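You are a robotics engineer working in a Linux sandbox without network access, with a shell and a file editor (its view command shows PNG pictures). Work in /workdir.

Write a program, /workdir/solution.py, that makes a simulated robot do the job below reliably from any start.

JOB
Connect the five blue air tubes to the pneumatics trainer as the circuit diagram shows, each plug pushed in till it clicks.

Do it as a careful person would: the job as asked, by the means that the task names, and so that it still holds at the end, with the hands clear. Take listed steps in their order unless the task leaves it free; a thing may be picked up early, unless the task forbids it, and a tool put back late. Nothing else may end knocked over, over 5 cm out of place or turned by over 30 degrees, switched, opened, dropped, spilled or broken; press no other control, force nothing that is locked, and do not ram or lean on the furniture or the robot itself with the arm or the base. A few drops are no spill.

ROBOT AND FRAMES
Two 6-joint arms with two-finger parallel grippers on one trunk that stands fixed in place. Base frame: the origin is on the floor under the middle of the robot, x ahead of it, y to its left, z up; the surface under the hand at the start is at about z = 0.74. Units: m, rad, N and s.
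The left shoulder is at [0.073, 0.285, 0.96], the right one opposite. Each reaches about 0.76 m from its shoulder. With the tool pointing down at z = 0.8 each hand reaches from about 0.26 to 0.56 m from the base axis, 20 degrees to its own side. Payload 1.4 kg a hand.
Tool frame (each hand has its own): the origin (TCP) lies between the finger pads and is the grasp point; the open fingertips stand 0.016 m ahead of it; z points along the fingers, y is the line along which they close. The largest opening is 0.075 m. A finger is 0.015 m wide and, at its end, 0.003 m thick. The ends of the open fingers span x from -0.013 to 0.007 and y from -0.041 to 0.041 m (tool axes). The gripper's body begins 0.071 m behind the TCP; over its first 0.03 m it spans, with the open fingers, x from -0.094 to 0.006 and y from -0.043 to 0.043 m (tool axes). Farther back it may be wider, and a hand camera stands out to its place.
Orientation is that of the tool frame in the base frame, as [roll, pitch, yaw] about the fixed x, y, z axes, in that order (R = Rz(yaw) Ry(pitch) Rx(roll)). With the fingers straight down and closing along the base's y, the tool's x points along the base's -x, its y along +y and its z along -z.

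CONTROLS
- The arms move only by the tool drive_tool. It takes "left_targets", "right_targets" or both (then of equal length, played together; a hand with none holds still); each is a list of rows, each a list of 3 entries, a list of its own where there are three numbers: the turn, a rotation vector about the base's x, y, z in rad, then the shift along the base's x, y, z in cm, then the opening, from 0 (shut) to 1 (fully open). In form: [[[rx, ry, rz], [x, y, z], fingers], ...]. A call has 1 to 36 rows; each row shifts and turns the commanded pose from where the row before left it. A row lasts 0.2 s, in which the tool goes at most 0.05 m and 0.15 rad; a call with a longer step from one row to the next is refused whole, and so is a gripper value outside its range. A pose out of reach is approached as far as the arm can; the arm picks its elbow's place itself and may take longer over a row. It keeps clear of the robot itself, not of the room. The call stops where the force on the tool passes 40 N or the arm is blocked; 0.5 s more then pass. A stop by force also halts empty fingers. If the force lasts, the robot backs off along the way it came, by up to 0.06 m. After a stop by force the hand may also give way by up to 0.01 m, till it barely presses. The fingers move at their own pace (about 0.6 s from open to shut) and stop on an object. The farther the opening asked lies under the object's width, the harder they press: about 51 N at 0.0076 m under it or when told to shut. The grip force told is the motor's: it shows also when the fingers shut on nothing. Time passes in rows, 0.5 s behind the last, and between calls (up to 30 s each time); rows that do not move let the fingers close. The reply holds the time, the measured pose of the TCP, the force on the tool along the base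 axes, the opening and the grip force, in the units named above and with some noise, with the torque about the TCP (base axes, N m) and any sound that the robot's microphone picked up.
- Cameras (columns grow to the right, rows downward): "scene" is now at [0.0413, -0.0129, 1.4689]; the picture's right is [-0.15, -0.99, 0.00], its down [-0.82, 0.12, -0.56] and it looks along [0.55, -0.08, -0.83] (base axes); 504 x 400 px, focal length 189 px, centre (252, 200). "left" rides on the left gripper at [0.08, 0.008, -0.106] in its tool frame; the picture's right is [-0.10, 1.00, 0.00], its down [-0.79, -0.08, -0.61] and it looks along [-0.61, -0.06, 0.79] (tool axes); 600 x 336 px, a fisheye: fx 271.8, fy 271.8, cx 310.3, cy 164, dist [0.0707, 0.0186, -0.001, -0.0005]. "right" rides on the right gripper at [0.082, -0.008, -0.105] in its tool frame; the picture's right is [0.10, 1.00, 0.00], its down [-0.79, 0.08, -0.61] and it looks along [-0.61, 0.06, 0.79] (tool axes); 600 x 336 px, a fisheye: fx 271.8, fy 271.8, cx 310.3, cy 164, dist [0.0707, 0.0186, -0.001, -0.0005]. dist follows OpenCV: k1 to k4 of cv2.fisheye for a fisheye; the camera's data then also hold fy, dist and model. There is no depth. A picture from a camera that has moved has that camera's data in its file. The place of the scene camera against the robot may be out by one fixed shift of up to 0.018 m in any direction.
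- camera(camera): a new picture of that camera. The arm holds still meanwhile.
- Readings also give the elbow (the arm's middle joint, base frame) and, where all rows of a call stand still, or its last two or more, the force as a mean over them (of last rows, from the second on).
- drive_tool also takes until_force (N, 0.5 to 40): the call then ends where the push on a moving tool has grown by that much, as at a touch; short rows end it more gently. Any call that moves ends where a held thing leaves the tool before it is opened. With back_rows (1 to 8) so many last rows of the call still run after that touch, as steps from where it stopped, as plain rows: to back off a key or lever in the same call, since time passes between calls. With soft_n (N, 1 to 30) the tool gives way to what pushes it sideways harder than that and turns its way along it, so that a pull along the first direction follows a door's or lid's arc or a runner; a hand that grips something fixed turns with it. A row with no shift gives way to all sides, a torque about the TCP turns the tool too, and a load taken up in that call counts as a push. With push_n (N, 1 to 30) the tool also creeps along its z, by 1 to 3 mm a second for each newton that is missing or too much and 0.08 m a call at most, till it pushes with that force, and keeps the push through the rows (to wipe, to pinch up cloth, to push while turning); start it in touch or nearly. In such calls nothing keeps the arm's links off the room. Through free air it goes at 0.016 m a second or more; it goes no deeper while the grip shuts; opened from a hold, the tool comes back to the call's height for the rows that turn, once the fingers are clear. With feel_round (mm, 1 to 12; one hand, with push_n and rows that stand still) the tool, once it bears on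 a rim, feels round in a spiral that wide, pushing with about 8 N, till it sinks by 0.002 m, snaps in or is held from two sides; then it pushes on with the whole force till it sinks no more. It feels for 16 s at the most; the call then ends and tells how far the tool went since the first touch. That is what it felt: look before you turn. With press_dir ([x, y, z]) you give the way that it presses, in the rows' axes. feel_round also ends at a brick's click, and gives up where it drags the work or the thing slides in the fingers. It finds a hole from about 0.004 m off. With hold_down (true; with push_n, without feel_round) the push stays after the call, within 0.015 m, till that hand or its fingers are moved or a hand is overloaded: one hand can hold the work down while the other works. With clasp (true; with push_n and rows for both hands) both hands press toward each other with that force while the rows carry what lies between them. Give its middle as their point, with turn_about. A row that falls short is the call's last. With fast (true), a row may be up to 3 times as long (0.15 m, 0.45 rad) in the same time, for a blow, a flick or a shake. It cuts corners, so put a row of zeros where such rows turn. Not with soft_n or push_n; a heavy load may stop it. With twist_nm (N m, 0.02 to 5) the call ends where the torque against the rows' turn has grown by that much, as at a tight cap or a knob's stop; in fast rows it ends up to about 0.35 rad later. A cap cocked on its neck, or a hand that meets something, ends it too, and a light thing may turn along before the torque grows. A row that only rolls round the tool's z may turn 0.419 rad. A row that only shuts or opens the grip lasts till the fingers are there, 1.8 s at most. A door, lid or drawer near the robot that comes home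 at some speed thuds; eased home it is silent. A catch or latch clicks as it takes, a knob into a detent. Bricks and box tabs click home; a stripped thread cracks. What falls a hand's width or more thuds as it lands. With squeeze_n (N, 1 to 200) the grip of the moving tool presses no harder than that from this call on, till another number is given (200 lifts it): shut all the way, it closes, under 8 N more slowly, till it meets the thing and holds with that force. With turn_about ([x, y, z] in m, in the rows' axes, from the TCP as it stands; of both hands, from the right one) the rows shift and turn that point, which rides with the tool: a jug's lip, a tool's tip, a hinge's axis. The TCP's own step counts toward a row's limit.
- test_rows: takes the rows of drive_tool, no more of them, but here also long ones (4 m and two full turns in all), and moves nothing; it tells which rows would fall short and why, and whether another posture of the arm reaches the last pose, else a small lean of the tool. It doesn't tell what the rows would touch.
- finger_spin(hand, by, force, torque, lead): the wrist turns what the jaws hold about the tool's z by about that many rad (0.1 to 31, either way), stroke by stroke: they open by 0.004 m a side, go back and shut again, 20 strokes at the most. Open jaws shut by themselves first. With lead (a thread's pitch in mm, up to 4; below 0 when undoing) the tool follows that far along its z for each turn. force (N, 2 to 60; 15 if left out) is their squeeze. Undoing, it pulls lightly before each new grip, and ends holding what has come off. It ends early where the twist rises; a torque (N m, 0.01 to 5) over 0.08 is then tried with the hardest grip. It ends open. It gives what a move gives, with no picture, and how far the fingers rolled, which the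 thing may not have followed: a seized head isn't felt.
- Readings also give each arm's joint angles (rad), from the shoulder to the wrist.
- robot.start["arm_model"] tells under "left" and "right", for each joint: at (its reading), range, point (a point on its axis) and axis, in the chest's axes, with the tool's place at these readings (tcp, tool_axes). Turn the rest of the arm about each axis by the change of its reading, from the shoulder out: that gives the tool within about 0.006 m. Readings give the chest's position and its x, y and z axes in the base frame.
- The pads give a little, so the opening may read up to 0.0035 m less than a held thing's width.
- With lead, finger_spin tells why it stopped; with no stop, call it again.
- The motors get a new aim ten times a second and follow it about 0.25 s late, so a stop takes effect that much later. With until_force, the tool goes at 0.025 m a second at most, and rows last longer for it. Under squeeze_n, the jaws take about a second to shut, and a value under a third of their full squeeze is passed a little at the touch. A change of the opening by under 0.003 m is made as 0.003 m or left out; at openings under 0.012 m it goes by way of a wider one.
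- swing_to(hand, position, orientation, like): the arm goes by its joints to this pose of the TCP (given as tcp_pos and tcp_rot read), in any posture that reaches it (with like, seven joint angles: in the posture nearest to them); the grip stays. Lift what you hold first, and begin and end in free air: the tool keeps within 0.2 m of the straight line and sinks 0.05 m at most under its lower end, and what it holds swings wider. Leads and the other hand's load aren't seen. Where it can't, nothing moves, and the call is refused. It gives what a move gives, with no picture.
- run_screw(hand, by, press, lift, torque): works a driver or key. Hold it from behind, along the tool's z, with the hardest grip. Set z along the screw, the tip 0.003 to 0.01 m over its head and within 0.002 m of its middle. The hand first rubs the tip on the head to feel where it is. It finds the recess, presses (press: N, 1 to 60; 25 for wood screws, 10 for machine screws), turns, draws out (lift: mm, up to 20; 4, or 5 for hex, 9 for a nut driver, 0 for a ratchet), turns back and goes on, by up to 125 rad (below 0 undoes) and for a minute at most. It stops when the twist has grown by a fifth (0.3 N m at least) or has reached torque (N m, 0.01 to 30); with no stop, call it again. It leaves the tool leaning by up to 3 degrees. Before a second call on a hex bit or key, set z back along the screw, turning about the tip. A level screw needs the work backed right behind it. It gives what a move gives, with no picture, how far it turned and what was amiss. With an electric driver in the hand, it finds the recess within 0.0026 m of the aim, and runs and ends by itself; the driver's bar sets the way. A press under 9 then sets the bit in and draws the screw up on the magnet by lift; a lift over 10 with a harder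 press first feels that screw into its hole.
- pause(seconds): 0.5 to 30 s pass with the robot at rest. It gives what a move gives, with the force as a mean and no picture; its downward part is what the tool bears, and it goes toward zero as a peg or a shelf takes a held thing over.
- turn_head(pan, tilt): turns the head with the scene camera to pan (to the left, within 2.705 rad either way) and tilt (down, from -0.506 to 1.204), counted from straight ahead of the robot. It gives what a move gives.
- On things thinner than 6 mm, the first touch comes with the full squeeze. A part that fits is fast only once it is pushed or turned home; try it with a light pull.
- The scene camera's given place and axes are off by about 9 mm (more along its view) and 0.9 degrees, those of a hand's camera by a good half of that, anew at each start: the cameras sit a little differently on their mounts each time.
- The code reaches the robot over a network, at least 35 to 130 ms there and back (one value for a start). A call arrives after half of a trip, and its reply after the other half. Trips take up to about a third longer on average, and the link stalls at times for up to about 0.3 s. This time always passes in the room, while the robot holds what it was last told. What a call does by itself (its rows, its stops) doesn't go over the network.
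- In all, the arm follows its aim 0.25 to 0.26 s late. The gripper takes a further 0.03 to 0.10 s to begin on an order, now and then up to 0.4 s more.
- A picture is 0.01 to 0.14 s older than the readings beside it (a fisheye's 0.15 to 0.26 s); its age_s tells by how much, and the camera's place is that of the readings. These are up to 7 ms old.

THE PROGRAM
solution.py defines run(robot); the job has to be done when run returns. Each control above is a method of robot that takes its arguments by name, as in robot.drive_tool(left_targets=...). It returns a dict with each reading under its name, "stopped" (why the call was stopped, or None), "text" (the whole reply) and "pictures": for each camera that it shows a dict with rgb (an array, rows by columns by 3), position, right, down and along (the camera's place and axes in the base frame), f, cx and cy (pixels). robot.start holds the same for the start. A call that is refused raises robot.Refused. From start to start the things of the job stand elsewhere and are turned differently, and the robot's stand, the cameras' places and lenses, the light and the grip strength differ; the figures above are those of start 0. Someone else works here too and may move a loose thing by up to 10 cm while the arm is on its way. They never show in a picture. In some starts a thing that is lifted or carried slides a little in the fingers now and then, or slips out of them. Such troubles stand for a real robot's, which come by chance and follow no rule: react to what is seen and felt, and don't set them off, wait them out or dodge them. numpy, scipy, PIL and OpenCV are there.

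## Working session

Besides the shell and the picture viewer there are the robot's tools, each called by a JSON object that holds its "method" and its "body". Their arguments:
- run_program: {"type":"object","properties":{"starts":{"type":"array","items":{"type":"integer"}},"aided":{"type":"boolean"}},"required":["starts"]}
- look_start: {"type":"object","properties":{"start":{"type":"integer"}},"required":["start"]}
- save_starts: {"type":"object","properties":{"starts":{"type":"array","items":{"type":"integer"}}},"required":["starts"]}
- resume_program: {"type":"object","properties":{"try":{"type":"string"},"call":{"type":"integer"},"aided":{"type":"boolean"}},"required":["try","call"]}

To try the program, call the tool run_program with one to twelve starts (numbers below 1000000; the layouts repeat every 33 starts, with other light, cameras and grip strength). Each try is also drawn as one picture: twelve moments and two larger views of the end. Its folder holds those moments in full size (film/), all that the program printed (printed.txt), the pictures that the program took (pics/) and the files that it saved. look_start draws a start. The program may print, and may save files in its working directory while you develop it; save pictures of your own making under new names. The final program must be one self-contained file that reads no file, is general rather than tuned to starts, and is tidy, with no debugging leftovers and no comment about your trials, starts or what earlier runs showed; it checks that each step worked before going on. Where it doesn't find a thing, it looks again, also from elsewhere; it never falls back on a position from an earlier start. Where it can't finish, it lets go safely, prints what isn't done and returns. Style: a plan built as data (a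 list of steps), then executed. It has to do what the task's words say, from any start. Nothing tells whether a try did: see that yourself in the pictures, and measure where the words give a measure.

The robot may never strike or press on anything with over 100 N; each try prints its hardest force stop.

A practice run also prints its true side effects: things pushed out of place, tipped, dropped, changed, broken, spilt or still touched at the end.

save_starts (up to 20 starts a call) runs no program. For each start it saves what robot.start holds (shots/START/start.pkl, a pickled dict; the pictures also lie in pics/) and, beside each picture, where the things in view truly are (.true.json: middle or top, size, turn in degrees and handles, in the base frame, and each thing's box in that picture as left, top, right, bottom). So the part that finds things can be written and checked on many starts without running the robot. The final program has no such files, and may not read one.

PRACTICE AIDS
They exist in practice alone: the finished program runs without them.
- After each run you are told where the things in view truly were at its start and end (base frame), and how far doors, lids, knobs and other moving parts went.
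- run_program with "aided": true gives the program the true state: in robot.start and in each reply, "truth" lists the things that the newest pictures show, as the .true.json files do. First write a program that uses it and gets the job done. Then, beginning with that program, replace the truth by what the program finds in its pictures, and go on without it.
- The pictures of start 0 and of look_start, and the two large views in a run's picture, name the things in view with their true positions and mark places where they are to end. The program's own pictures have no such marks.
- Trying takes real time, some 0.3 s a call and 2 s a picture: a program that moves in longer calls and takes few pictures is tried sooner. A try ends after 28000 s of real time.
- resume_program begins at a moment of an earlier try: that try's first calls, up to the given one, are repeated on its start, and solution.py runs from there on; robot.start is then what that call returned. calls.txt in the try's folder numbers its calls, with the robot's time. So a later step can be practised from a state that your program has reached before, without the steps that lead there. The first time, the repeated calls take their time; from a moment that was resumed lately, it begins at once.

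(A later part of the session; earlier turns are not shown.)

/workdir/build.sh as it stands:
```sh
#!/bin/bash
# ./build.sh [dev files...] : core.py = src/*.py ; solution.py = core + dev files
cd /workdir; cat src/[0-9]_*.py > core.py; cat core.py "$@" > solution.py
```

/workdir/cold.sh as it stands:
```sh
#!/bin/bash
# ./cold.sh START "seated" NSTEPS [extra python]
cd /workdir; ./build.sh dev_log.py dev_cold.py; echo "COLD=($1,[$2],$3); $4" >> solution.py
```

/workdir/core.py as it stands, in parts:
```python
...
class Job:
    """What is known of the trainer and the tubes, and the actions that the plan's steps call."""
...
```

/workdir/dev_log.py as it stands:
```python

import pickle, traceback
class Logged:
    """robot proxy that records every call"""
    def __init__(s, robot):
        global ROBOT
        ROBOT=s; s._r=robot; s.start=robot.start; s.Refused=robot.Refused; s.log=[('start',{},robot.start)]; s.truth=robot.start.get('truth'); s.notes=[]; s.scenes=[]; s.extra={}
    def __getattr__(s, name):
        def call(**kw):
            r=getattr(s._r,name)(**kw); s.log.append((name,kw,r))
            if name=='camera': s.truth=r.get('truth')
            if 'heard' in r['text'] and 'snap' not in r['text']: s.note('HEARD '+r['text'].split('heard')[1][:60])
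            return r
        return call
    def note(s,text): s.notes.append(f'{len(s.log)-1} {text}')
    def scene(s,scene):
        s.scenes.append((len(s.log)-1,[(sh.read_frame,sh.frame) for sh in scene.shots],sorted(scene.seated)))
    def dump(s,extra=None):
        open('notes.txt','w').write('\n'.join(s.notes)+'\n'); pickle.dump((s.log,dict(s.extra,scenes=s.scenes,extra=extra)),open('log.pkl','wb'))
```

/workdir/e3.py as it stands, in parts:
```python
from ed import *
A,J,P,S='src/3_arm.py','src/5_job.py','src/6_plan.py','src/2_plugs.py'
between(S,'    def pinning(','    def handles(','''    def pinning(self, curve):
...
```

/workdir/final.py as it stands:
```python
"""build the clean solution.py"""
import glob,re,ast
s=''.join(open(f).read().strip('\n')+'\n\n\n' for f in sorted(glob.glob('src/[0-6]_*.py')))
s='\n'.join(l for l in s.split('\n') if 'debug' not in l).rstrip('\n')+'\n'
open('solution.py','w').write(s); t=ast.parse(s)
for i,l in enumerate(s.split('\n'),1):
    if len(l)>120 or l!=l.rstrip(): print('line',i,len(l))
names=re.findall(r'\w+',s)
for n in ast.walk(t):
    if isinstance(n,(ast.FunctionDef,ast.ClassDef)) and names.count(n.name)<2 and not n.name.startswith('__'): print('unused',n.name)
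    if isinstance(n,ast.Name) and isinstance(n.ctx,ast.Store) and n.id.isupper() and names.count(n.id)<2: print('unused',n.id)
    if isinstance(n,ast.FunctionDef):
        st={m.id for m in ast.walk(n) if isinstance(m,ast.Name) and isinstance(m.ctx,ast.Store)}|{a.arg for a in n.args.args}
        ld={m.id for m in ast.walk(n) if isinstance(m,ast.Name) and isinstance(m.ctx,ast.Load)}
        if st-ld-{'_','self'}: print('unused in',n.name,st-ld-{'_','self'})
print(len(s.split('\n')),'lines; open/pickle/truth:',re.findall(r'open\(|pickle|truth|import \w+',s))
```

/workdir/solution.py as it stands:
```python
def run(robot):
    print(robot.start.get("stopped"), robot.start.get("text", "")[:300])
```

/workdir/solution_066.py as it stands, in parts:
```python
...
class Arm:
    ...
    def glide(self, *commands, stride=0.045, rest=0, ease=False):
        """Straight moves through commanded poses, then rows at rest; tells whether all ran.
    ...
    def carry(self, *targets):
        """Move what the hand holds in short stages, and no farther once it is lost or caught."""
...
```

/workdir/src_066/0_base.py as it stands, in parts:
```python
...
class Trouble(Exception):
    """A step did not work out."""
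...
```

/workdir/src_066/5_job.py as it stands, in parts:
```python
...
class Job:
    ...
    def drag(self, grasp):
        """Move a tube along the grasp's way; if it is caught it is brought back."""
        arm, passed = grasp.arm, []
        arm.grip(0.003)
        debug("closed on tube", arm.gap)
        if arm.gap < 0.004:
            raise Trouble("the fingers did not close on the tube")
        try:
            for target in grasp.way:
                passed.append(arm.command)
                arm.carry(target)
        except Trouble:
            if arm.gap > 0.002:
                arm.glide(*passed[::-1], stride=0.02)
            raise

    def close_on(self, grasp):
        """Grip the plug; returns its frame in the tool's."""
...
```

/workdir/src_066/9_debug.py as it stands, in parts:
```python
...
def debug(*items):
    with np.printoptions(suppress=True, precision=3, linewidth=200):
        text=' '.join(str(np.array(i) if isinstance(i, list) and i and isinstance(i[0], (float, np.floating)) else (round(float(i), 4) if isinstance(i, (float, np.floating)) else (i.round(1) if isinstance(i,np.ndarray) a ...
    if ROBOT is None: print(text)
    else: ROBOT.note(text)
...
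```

```bash
cd /workdir && cp solution_066.py solution.py && python3 - <<'E'
p='src/5_job.py'
s=open(p).read()
old="""                passed.append(arm.command)
                arm.carry(target)
        except Trouble:
            if arm.gap > 0.002:
                arm.glide(*passed[::-1], stride=0.02)
            raise
"""
new="""                arm.carry(target)
                passed.append(arm.command)
        except Trouble:
            if passed and arm.gap > 0.002:
                arm.glide(*passed[::-1], stride=0.015, ease=True)
            raise
"""
assert s.count(old)==1
open(p,'w').write(s.replace(old,new))
E
sed -n 1,110p solution_066.py; sed -n 1,224p src/5_job.py | grep -v debug
```

```text
"""Connect five air tubes to a pneumatics trainer as its circuit diagram shows.

The hand cameras are first calibrated on the trainer's ports, which also
locates the trainer.  The diagram is read and turned into a list of steps.
Each step finds a plug, takes it, measures how it sits in the fingers and
pushes it into its port until the click is heard.

Poses are 4 x 4 matrices in the base frame; units are m, rad and N.  A "read"
pose is what the motors report, a "true" pose is the calibrated one.
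"""
import itertools
from dataclasses import dataclass, field

import cv2
import numpy as np

TABLE_HEIGHT = 0.74

# The trainer's frame: origin in the mouth of the air port, x into the ports, z up.
PORT_NAMES = ("air", "valve 1", "valve 2", "valve 4", "yellow IN", "yellow OUT",
              "green IN", "green OUT", "cylinder A", "cylinder B")
PORT_COLOURS = ("red", "grey", "grey", "grey", "yellow", "yellow", "green", "green", "grey", "grey")
PORT_Y = -np.array([0, 0.080, 0.125, 0.170, 0.2427, 0.2877, 0.3577, 0.4027, 0.4732, 0.5972])
PORTS = np.column_stack([0 * PORT_Y, PORT_Y, 0 * PORT_Y])
PORT_HEIGHT = 0.045
SIDE_ROOM = 0.18

# The ports, the blocks, their knobs and the gauge as boxes: front, height over the table, reach to either side.
TRAINER_BOXES = np.array([[0.0, 0.055, 1.0], [0.012, 0.077, 1.0], [0.033, 0.092, 1.0], [0.026, 0.12, 0.017]])

# The diagram repeats the row of ports, smaller, on a board that leans back.
DIAGRAM_SCALE = 0.6015
DIAGRAM_LEAN = np.radians(30)
DOTS = DIAGRAM_SCALE * (PORTS - (PORTS[0] + PORTS[-1]) / 2)

# A plug along its axis, from its middle toward its tip.
PLUG_RADIUS, COLLAR_RADIUS = 0.006, 0.0055
PLUG_REAR, COLLAR, COLLAR_END, BODY_END, PLUG_TIP = -0.021, -0.0165, -0.012, 0.012, 0.021
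TUBE_RADIUS = 0.003
TUBE_LENGTH = 0.364
TUBE_SPAN = 0.087
SEATED = -0.011

FULL_OPENING = 0.075
FINGERTIP = np.array([0.005, 0.0398, 0.016])
FINGER_OUTLINE = np.array([[0.0055, 0.0454, -0.0114], [0.0055, 0.0407, 0.016],
                           [0.005, 0.0379, 0.016], [-0.0055, 0.0379, 0.016],
                           [-0.0125, 0.0379, 0.0085], [-0.0135, 0.0379, -0.0114]])
# A finger is a wedge: at each z of the tool, the x of its front edge and its thickness.
FINGER_FRONT = ([-0.06, -0.035, -0.01, 0.0085, 0.016], [-0.094, -0.046, -0.024, -0.0125, -0.005])
FINGER_THICKNESS = ([-0.062, -0.03, -0.008, 0.016], [0.025, 0.012, 0.004, 0.003])
HAND_OUTLINE = np.array([[-0.094, -0.06, -0.09], [-0.094, 0.06, -0.09], [0, -0.06, -0.09],
                         [0, 0.06, -0.09], [0.1, -0.025, -0.11], [0.1, 0.025, -0.11]])

X_AXIS, Y_AXIS, Z_AXIS = np.eye(3)


class Trouble(Exception):
    """A step did not work out."""


# ---------------------------------------------------------------- geometry

def unit(vector):
    return vector / np.linalg.norm(vector, axis=-1, keepdims=True)


def rotation(vector):
    return cv2.Rodrigues(np.array(vector, float))[0]


def rotation_vector(matrix):
    return cv2.Rodrigues(np.array(matrix, float))[0].ravel()


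def orthonormal(matrix):
    left, _, right = np.linalg.svd(np.array(matrix, float))
    return left @ right


def pose(position=(0, 0, 0), turn=np.eye(3)):
    result = np.eye(4)
    result[:3, :3], result[:3, 3] = turn, position
    return result


def inverse(frame):
    return pose(-frame[:3, :3].T @ frame[:3, 3], frame[:3, :3].T)


def apply(frame, points):
    return np.asarray(points) @ frame[:3, :3].T + frame[:3, 3]


def shifted(frame, offset):
    return pose(offset) @ frame


def turn_about(point, vector):
    turn = rotation(vector)
    return pose(point - turn @ point, turn)


def difference(start, end):
    """Shift and rotation vector from one pose to another, as six numbers."""
    return np.r_[end[:3, 3] - start[:3, 3], rotation_vector(end[:3, :3] @ start[:3, :3].T)]


def advanced(frame, step):
    return pose(frame[:3, 3] + step[:3], rotation(step[3:]) @ frame[:3, :3])
# ---------------------------------------------------------------- the job

TILTS = {0.3: 0.1, 0.45: 0.0, 0.6: 0.15}
DRAG_TILTS = {0.0: 0.0, 0.35: 0.1}
SURVEY_VIEWS = ((0.12, 0.07, 0.17, 0.05), (0.23, 0.09, 0.18, -0.1),
                (0.23, -0.08, 0.18, -0.1), (0.12, -0.06, 0.17, 0.05))
CARRY_HEIGHT = 0.065
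DRAG_COST, FREEING_WORTH = 1.3, 2.0
FIRM_PUSHES, LIGHT_PUSHES = (22, 26), (14,)
ATTEMPTS = 16
TIME_LIMIT = 4500


def describe(pair):
    return " to ".join(PORT_NAMES[port] for port in sorted(pair))


@dataclass
class Wish:
    """A plug that might go into a port next, and the places to which it could be dragged first, with their costs.

    A tube that hangs off the table is hoisted on the way there.
    """
    plug: Plug
    port: int
    cost: float
    places: dict
    doubt: float = 0.0
    hoist: bool = False


class Job:
    """What is known of the trainer and the tubes, and the actions that the plan's steps call."""

    def __init__(self, robot):
        self.robot = robot
        self.arms = [Arm(robot, side) for side in ("left", "right")]
        self.calibration = None
        self.circuit = None
        self.studies = []
        self.seated = set()
        self.busy = None
        self.tilts = {}

    @property
    def trainer(self):
        return self.calibration.trainer

    def is_done(self, pair):
        return set(pair) <= self.seated

    def missing(self):
        return [pair for pair in self.circuit if not self.is_done(pair)]

    def lacks_a_click(self):
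        """Whether more plugs sit in ports than were heard to go home and stay."""
        return sum(arm.clicks - arm.pops for arm in self.arms) < len(self.seated)

    def landmarks(self):
        """Which ports and dots may serve to place a picture."""
        return np.array([port not in self.seated for port in range(len(PORTS))]
                        + [self.circuit is None] * len(DOTS))

    def use(self, arm):
        """Give the table to one arm; the other waits at the side."""
        if self.busy not in (None, arm):
            self.busy.park()
        self.busy = arm

    def before_trainer(self, distance, y, height, tilt, yaw=0.0):
        """A hand pose at a distance from the ports, a base y and a height over the table."""
        origin = self.trainer[:3, 3]
        heading = self.calibration.values[3]
        x = origin[0] - np.tan(heading) * (y - origin[1]) - distance
        return hand_pose([x, y, origin[2] - PORT_HEIGHT + height], tilt, heading + yaw)

    def locate_trainer(self):
        for arm in self.arms:
            arm.park()
        for pan, tilt in ((0, 0.95), (0.25, 0.85), (-0.25, 0.85), (0, 0.7)):
            self.robot.turn_head(pan=pan, tilt=tilt)
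            self.robot.pause(seconds=0.5)
            trainer = find_trainer(Shot(self.robot.camera(camera="scene")["pictures"]["scene"]))
            if trainer is not None:
                self.calibration = Calibration(trainer, {arm.side: arm.chain.usual for arm in self.arms})
                self.studies = []
                for arm in self.arms:
                    arm.calibration, arm.play = self.calibration, np.zeros(6)
                return
        raise Trouble("the trainer is not to be seen")

    def study(self, arm):
        """A picture of the trainer and the diagram, which is kept."""
        self.studies.append(arm.look(self.landmarks()))
        return self.studies[-1]

    def calibrate(self, arm):
        """Look at the trainer from far and near, and at the hand's own fingertips."""
        self.use(arm)
        inner = 0.04 * arm.sign
        outer = np.clip(apply(self.trainer, PORTS[0 if arm.sign > 0 else -1])[1], -0.42, 0.42)
        middle, inward = (inner + outer) / 2, -arm.sign
        views = [(0.17, middle, 0.25, 0.5, 0.15 * inward), (0.13, inner, 0.26, 0.95, 0),
                 (0.14, outer, 0.13, 0.45, 0.4 * inward), (0.07, outer, 0.07, 0.45, 0),
                 (0.07, middle, 0.07, 0.35, -0.15 * inward), (0.09, inner, 0.07, 0.55, 0.1 * inward),
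                 (0.20, middle, 0.07, 0.3, -0.35 * inward)]
        spare = [(0.2, middle, 0.2, 0.1, 0), (0.1, middle, 0.2, 0.7, 0.3 * inward),
                 (0.15, outer, 0.25, 0.2, 0.3 * inward)]
        shots, good = [], 0
        for number, view in enumerate(views + spare):
            if number >= len(views) and good >= len(views) - 1 and arm.side in self.calibration.fingertips:
                break
            target = self.before_trainer(*view)
            if arm.room(target) < 0 or (view[2] < 0.1 and good < 2):
                continue
            arm.travel(target)
            shots.append(self.study(arm))
            good += len(shots[-1].sighting.landmarks) >= 3
            tips = find_fingertips(shots, arm.camera_in_tool)
            if tips is not None and good:
                self.calibration.add_fingertips(arm.side, shots[-1], arm.camera_in_tool, tips)
        if good < 4 or arm.side not in self.calibration.fingertips:
            raise Trouble(f"the {arm.side} camera could not be calibrated")
        self.calibration.realign(self.studies, self.landmarks())

    def read_circuit(self):
        for y, height, tilt in ((0.1, 0.28, 0.9), (0.0, 0.32, 0.8), (0.2, 0.24, 1.0), (None, 0, 0)):
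            shots = [shot for shot in self.studies if sum(mark >= len(PORTS) for mark in shot.sighting.landmarks) >= 4]
            for shot in shots:
                self.calibration.place(shot)
            self.circuit = read_diagram(shots, self.calibration.board)
            if self.circuit or y is None:
                break
            for arm in self.arms:
                self.use(arm)
                arm.travel(self.before_trainer(0.12, y * arm.sign, height, tilt))
                self.study(arm)
        if not self.circuit:
            raise Trouble("the diagram cannot be read")

    # ------------------------------------------------------------ looking

    def port_frame(self, port):
        return self.trainer @ pose(PORTS[port])

    def arm_for(self, y):
        if self.busy is not None and y * self.busy.sign > -0.04:
            return self.busy
        return self.arms[0 if y > 0 else 1]

    def gaze(self, arm, distance, y, height, tilt):
        """A picture from the given place, or from as near to it as the arm gets."""
        for back in np.arange(0, 1.01, 0.1):
            target = self.before_trainer(distance + back * (0.2 - distance), y + back * (0.25 * arm.sign - y),
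                                         height, tilt + 0.4 * back)
            if arm.room(target, elbow=0.7) > 0.05:
                break
        arm.travel(target)
        return arm.look(self.landmarks())

    def look_around(self, y):
        """Pictures of the table about a base y; a port that twice shows no plug home counts as free."""
        arm = self.arm_for(y)
        self.use(arm)
        arm.rise()
        outermost = self.port_frame(0 if arm.sign > 0 else -1)[1, 3] * arm.sign - 0.04
        outward = np.clip(arm.sign * y, 0.0, max(outermost, 0.1))
        doubtful = {port for port in self.seated if abs(self.port_frame(port)[1, 3] - y) < 0.3}
        for shift in (0.0, 0.03):
            shots = [self.gaze(arm, distance, (outward + aside + shift) * arm.sign, height, tilt)
                     for distance, aside, height, tilt in SURVEY_VIEWS]
            doubtful = {port for port in doubtful if has_come_out(shots, seat_of(self.calibration, port))}
            if not doubtful:
                break
        self.seated -= doubtful
        return shots

    def survey(self, y):
        shots = self.look_around(y)
        scene = Scene(shots, self.calibration, self.seated, [pair for pair in self.circuit if self.is_done(pair)])
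        return scene

    def inspect(self):
        """Look at every port once more."""
        for port in (7, 2):
            self.look_around(self.port_frame(port)[1, 3])

    # ------------------------------------------------------------ choosing

    def tilts_at(self, arm, port):
        """The tilts with which an arm can push a plug into a port, with their costs."""
        if (arm, port) not in self.tilts:
            rooms = {tilt: arm.room(self.port_frame(port) @ hand_pose([-0.022, 0, 0.011], tilt), elbow=0.6)
                     for tilt in TILTS}
            self.tilts[arm, port] = {tilt: TILTS[tilt] + 4 * max(0.4 - room, 0)
                                     for tilt, room in rooms.items() if room > 0.12}
        return self.tilts[arm, port]

    def landing(self, first, second, spread, narrowed=0.0):
        """Where the free plug lies when its tube runs from the first port in a bow spread by an angle."""
        side = np.sign(PORT_Y[second] - PORT_Y[first])
        place = [-0.004 - 0.13 * spread, PORT_Y[first] + side * (TUBE_SPAN - narrowed + 0.07 * spread), PLUG_RADIUS]
        return Plug(apply(self.calibration.table, place), self.calibration.values[3] + side * spread, 0.0)

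    def new_tube_wishes(self, scene, pair):
        """Each end of each loose tube, for the port on its side; the leftmost tube is best."""
        free = [plug for plug in scene.loose if scene.is_unused(plug)]
        middles = [np.mean([scene.curve(end)[:15, 1].mean() for end in (plug, scene.partner.get(plug, plug))])
                   for plug in free]
        for plug, middle in zip(free, middles):
            first, second = sorted(pair, reverse=not scene.is_left_end(plug))
            drag = (self.port_frame(first)[1, 3] - plug.centre[1]) * np.sign(second - first)
            obstacles = scene.obstacles(plug, whole_tube=True)
            landings = [self.landing(first, second, np.clip(spread + 8 * drag, 0.1, 1.1)) for spread in (0.2, 0.5)]
            cost = (np.mean([min(crowding(other, obstacles, scene.table), 1.5) for other in landings])
                    + 3 * abs(drag) + 20 * (max(middles) - middle) + 1.5 * scene.is_covered(plug)
                    + 2 * (plug not in scene.partner) + 5 * max(0.5 - plug.score, 0))
            turned = plug.yaw - np.clip(plug.yaw, -1.2, 1.2) * (abs(plug.yaw) > 0.6)
            y = apply(inverse(scene.table), plug.centre)[1]
            hangs = plug not in scene.partner and apply(inverse(scene.table), scene.curve(plug)[-1])[0] < -0.26
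            places = {Plug(apply(scene.table, [x, y + aside, PLUG_RADIUS]), turned, 0.0): 100 * hangs * (-0.05 - x)
```

```bash
cd /workdir && grep -nE '^\s*#|  # ' solution_066.py; grep -nEi 'start [0-9]|trial|earlier|run[s ] |try |tries|practice|layout' solution_066.py | head -20
```

```text
19:# The trainer's frame: origin in the mouth of the air port, x into the ports, z up.
28:# The ports, the blocks, their knobs and the gauge as boxes: front, height over the table, reach to either side.
31:# The diagram repeats the row of ports, smaller, on a board that leans back.
36:# A plug along its axis, from its middle toward its tip.
49:# A finger is a wedge: at each z of the tool, the x of its front edge and its thickness.
62:# ---------------------------------------------------------------- geometry
195:# ---------------------------------------------------------------- pictures
288:# ---------------------------------------------------------------- calibration
620:# ---------------------------------------------------------------- the diagram
653:# ---------------------------------------------------------------- plugs and tubes
695:# Spots on a plug's colour edges: place along the axis, radius, angle from the side
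696:# that faces the camera, the edge's outward direction (sideways, forward), colour inside.
1081:# ---------------------------------------------------------------- the arms
1272:# ---------------------------------------------------------------- grasps
1404:# ---------------------------------------------------------------- the job
1544:    # ------------------------------------------------------------ looking
1591:    # ------------------------------------------------------------ choosing
1763:    # ------------------------------------------------------------ handling
1965:# ---------------------------------------------------------------- the plan
253:    """Points of a frame's xy plane: x runs with the rows, y with the columns."""
481:        """The diagram's frame: x runs down the board, y along its row of dots."""
589:        sighting, values, covariance, earlier = shot.sighting, self.values, self.covariance, self.sightings
590:        familiar = sum(other.side == sighting.side for other in earlier) >= 4
594:                self.values, self.covariance, self.sightings = values, covariance, earlier
596:            self.sightings = earlier + [sighting]
886:        for earlier, links in history[::-1]:
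887:            points.append(earlier[index])
1001:        """Whether the tube's bow runs to the right, seen from behind the plug."""
1056:        Each comes with its length, and the yaw in which the tube runs on from there.
1210:    def approach(self, target, way, tolerance, tries=4):
1213:        The joints stick, so each try is aimed off by a part of the errors so far.
1216:        for _ in range(tries):
1228:        The force runs through the given values, as fast as the rows allow; tells whether all ran.
1603:        """Where the free plug lies when its tube runs from the first port in a bow spread by an angle."""
```

```bash
cd /workdir && grep -n "scene = Scene(" -A3 src/5_job.py && python3 - <<'E'
import re
p='src/5_job.py'
s=open(p).read()
s2,n=re.subn(r"        scene = (Scene\(shots, self\.calibration[^\n]*)\n(?:[^\n]*debug[^\n]*\n)*        return scene\n", r"        return \1\n", s)
assert n==1
open(p,'w').write(s2)
E
diff -r src_066 src
```

```text
182:        scene = Scene(shots, self.calibration, self.seated, [pair for pair in self.circuit if self.is_done(pair)])
183-        debug_scene(scene)
184-        return scene
185-
diff -r src_066/5_job.py src/5_job.py
182,184c182
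<         scene = Scene(shots, self.calibration, self.seated, [pair for pair in self.circuit if self.is_done(pair)])
<         debug_scene(scene)
<         return scene
---
>         return Scene(shots, self.calibration, self.seated, [pair for pair in self.circuit if self.is_done(pair)])
402d399
<                 passed.append(arm.command)
403a401
>                 passed.append(arm.command)
405,406c403,404
<             if arm.gap > 0.002:
<                 arm.glide(*passed[::-1], stride=0.02)
---
>             if passed and arm.gap > 0.002:
>                 arm.glide(*passed[::-1], stride=0.015, ease=True)
```

{"method": "save_starts", "body": {"starts": [1611]}}

```text
shots/1611: start.pkl, pics/000_scene.true.json, pics/000_right.true.json, pics/000_left.true.json
```

```bash
cd /workdir && export OMP_NUM_THREADS=1 OPENBLAS_NUM_THREADS=1; python3 mkcold.py 067_start1611 | tail -1; ./cold.sh 1611 "0,1,2,3,4" 1 "ATTEMPTS=6"; cat >> solution.py <<'E'
_c=Job.choose
class _T(list):
    def __bool__(s): return True
Job.choose=lambda s,scene,pair,tried,may_fetch:_c(s,scene,pair,_T(tried),may_fetch)
E
```

```text
[ 0.5395  0.4037  0.783  -0.0019  0.1717 -0.3127  0.1115 -0.0316] [16, 11, 8, 13, 11, 10, 11, 9, 14, 7, 14, 11, 9, 13] ['left', 'right']
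```

{"method": "resume_program", "body": {"try": "067_start1611", "call": 327, "aided": true}}

```text
start 1611: the program ran to its end; ended at 526 s after 84 calls; force stops 0; side effects: none; picture: runs/074_start1611/film.png
truly, at the start (base frame, m): blue air tube middle [0.37, 0.444, 0.744]; tube plug middle [0.479, 0.478, 0.746], turned -94.0 degrees; tube plug middle [0.473, 0.394, 0.746], turned -94.0 degrees; blue air tube middle [0.299, 0.206, 0.744]; tube plug middle [0.392, 0.273, 0.746], turned -75.0 degrees; tube plug middle [0.413, 0.192, 0.746], turned -75.0 degrees; blue air tube middle [0.41, 0.225, 0.748]; tube plug middle [0.522, 0.222, 0.746], turned -113.0 degrees; tube plug middle [0.49, 0.145, 0.746], turned -113.0 degrees; blue air tube middle [0.328, 0.065, 0.744]; tube plug middle [0.431, 0.114, 0.746], turned -86.0 degrees; tube plug middle [0.437, 0.03, 0.746], turned -86.0 degrees; blue air tube middle [0.382, -0.226, 0.744]; tube plug middle [0.495, -0.211, 0.746], turned -104.0 degrees; tube plug middle [0.475, -0.293, 0.746], turned -104.0 degrees
truly, at the end (base frame, m): blue air tube middle [0.424, 0.365, 0.768]; tube plug middle [0.529, 0.405, 0.785], turned -91.0 degrees; tube plug middle [0.529, 0.325, 0.785], turned -90.0 degrees; blue air tube middle [0.437, 0.163, 0.775]; tube plug middle [0.529, 0.279, 0.785], turned -87.0 degrees; tube plug middle [0.529, 0.048, 0.785], turned -91.0 degrees; blue air tube middle [0.426, 0.196, 0.766]; tube plug middle [0.529, 0.235, 0.784], turned -90.0 degrees; tube plug middle [0.528, 0.162, 0.784], turned -88.0 degrees; blue air tube middle [0.334, 0.06, 0.744]; tube plug middle [0.442, 0.075, 0.746], turned -102.0 degrees; tube plug middle [0.437, 0.03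, 0.746], turned -86.0 degrees; blue air tube middle [0.382, -0.226, 0.744]; tube plug middle [0.495, -0.211, 0.746], turned -104.0 degrees; tube plug middle [0.475, -0.293, 0.746], turned -104.0 degrees; teal t-shirt middle [0.448, -0.691, 0.77], its own corners (two of the hem, then the upper outer ends) [[0.37, -0.67, 0.742], [0.437, -0.719, 0.744], [0.436, -0.776, 0.741], [0.393, -0.601, 0.741]], the middle of its top edge [0.546, -0.715, 0.749], 17% lying open
calls 85 {0, 1, 2, 3, 4, 6}
```

```bash
cd /workdir && grep -nE "GRASP|TROUBLE" runs/074_start1611/notes.txt | cut -c1-170; cat >> solution.py <<'E'
ATTEMPTS=2
_k=Arm.carry; _n=[0]
def _carry(s,*t):
    _k(s,*t); _n[0]+=1
    if _n[0] in (2,5): raise Trouble("forced")
Arm.carry=_carry
E
```

```text
6:13 GRASP [2, 6] left None [-0.112 -0.236  0.005] -0.2326 0.35 0.0 0.019 1.5052 (5, array([-0.02,  0.07,  0.03,  0.  ,  0.  , -0.25]))
23:42 GRASP [2, 6] left 6 [-0.027 -0.209  0.006] -0.0724 0.45 -0.01 0.03 0.0 None
```

{"method": "resume_program", "body": {"try": "067_start1611", "call": 327, "aided": true}}

```text
start 1611: the program ran to its end; ended at 496 s after 55 calls; force stops 0; side effects: none; picture: runs/075_start1611/film.png
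truly, at the start (base frame, m): blue air tube middle [0.37, 0.444, 0.744]; tube plug middle [0.479, 0.478, 0.746], turned -94.0 degrees; tube plug middle [0.473, 0.394, 0.746], turned -94.0 degrees; blue air tube middle [0.299, 0.206, 0.744]; tube plug middle [0.392, 0.273, 0.746], turned -75.0 degrees; tube plug middle [0.413, 0.192, 0.746], turned -75.0 degrees; blue air tube middle [0.41, 0.225, 0.748]; tube plug middle [0.522, 0.222, 0.746], turned -113.0 degrees; tube plug middle [0.49, 0.145, 0.746], turned -113.0 degrees; blue air tube middle [0.328, 0.065, 0.744]; tube plug middle [0.431, 0.114, 0.746], turned -86.0 degrees; tube plug middle [0.437, 0.03, 0.746], turned -86.0 degrees; blue air tube middle [0.382, -0.226, 0.744]; tube plug middle [0.495, -0.211, 0.746], turned -104.0 degrees; tube plug middle [0.475, -0.293, 0.746], turned -104.0 degrees
truly, at the end (base frame, m): blue air tube middle [0.424, 0.365, 0.768]; tube plug middle [0.529, 0.405, 0.785], turned -91.0 degrees; tube plug middle [0.529, 0.325, 0.785], turned -90.0 degrees; blue air tube middle [0.422, 0.233, 0.757]; tube plug middle [0.529, 0.28, 0.784], turned -90.0 degrees; tube plug middle [0.524, 0.172, 0.746], turned -98.0 degrees; blue air tube middle [0.426, 0.196, 0.764]; tube plug middle [0.529, 0.235, 0.785], turned -89.0 degrees; tube plug middle [0.528, 0.162, 0.784], turned -88.0 degrees; blue air tube middle [0.334, 0.06, 0.744]; tube plug middle [0.442, 0.075, 0.746], turned -102.0 degrees; tube plug middle [0.437, 0.03, 0.746], turned -86.0 degrees; blue air tube middle [0.382, -0.226, 0.744]; tube plug middle [0.495, -0.211, 0.746], turned -104.0 degrees; tube plug middle [0.475, -0.293, 0.746], turned -104.0 degrees; teal t-shirt middle [0.448, -0.691, 0.77], its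 own corners (two of the hem, then the upper outer ends) [[0.37, -0.67, 0.742], [0.437, -0.719, 0.744], [0.436, -0.776, 0.741], [0.393, -0.601, 0.741]], the middle of its top edge [0.546, -0.715, 0.749], 17% lying open
While connecting valve 2 to green IN: forced
While connecting valve 2 to green IN: forced
Could not connect valve 2 to green IN: no plug could be brought in
calls 56 {0, 1, 2, 3, 4}
```

```bash
cd /workdir && python3 final.py && cp solution.py solution_076.py && rm -rf src_076 && cp -r src src_076 && diff solution_066.py solution.py
```

```text
unused run
2025 lines; open/pickle/truth: ['import itertools', 'import dataclass', 'import cv2', 'import numpy']
1583,1584c1583
<         scene = Scene(shots, self.calibration, self.seated, [pair for pair in self.circuit if self.is_done(pair)])
<         return scene
---
>         return Scene(shots, self.calibration, self.seated, [pair for pair in self.circuit if self.is_done(pair)])
1795d1793
<                 passed.append(arm.command)
1796a1795
>                 passed.append(arm.command)
1798,1799c1797,1798
<             if arm.gap > 0.002:
<                 arm.glide(*passed[::-1], stride=0.02)
---
>             if passed and arm.gap > 0.002:
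>                 arm.glide(*passed[::-1], stride=0.015, ease=True)
```

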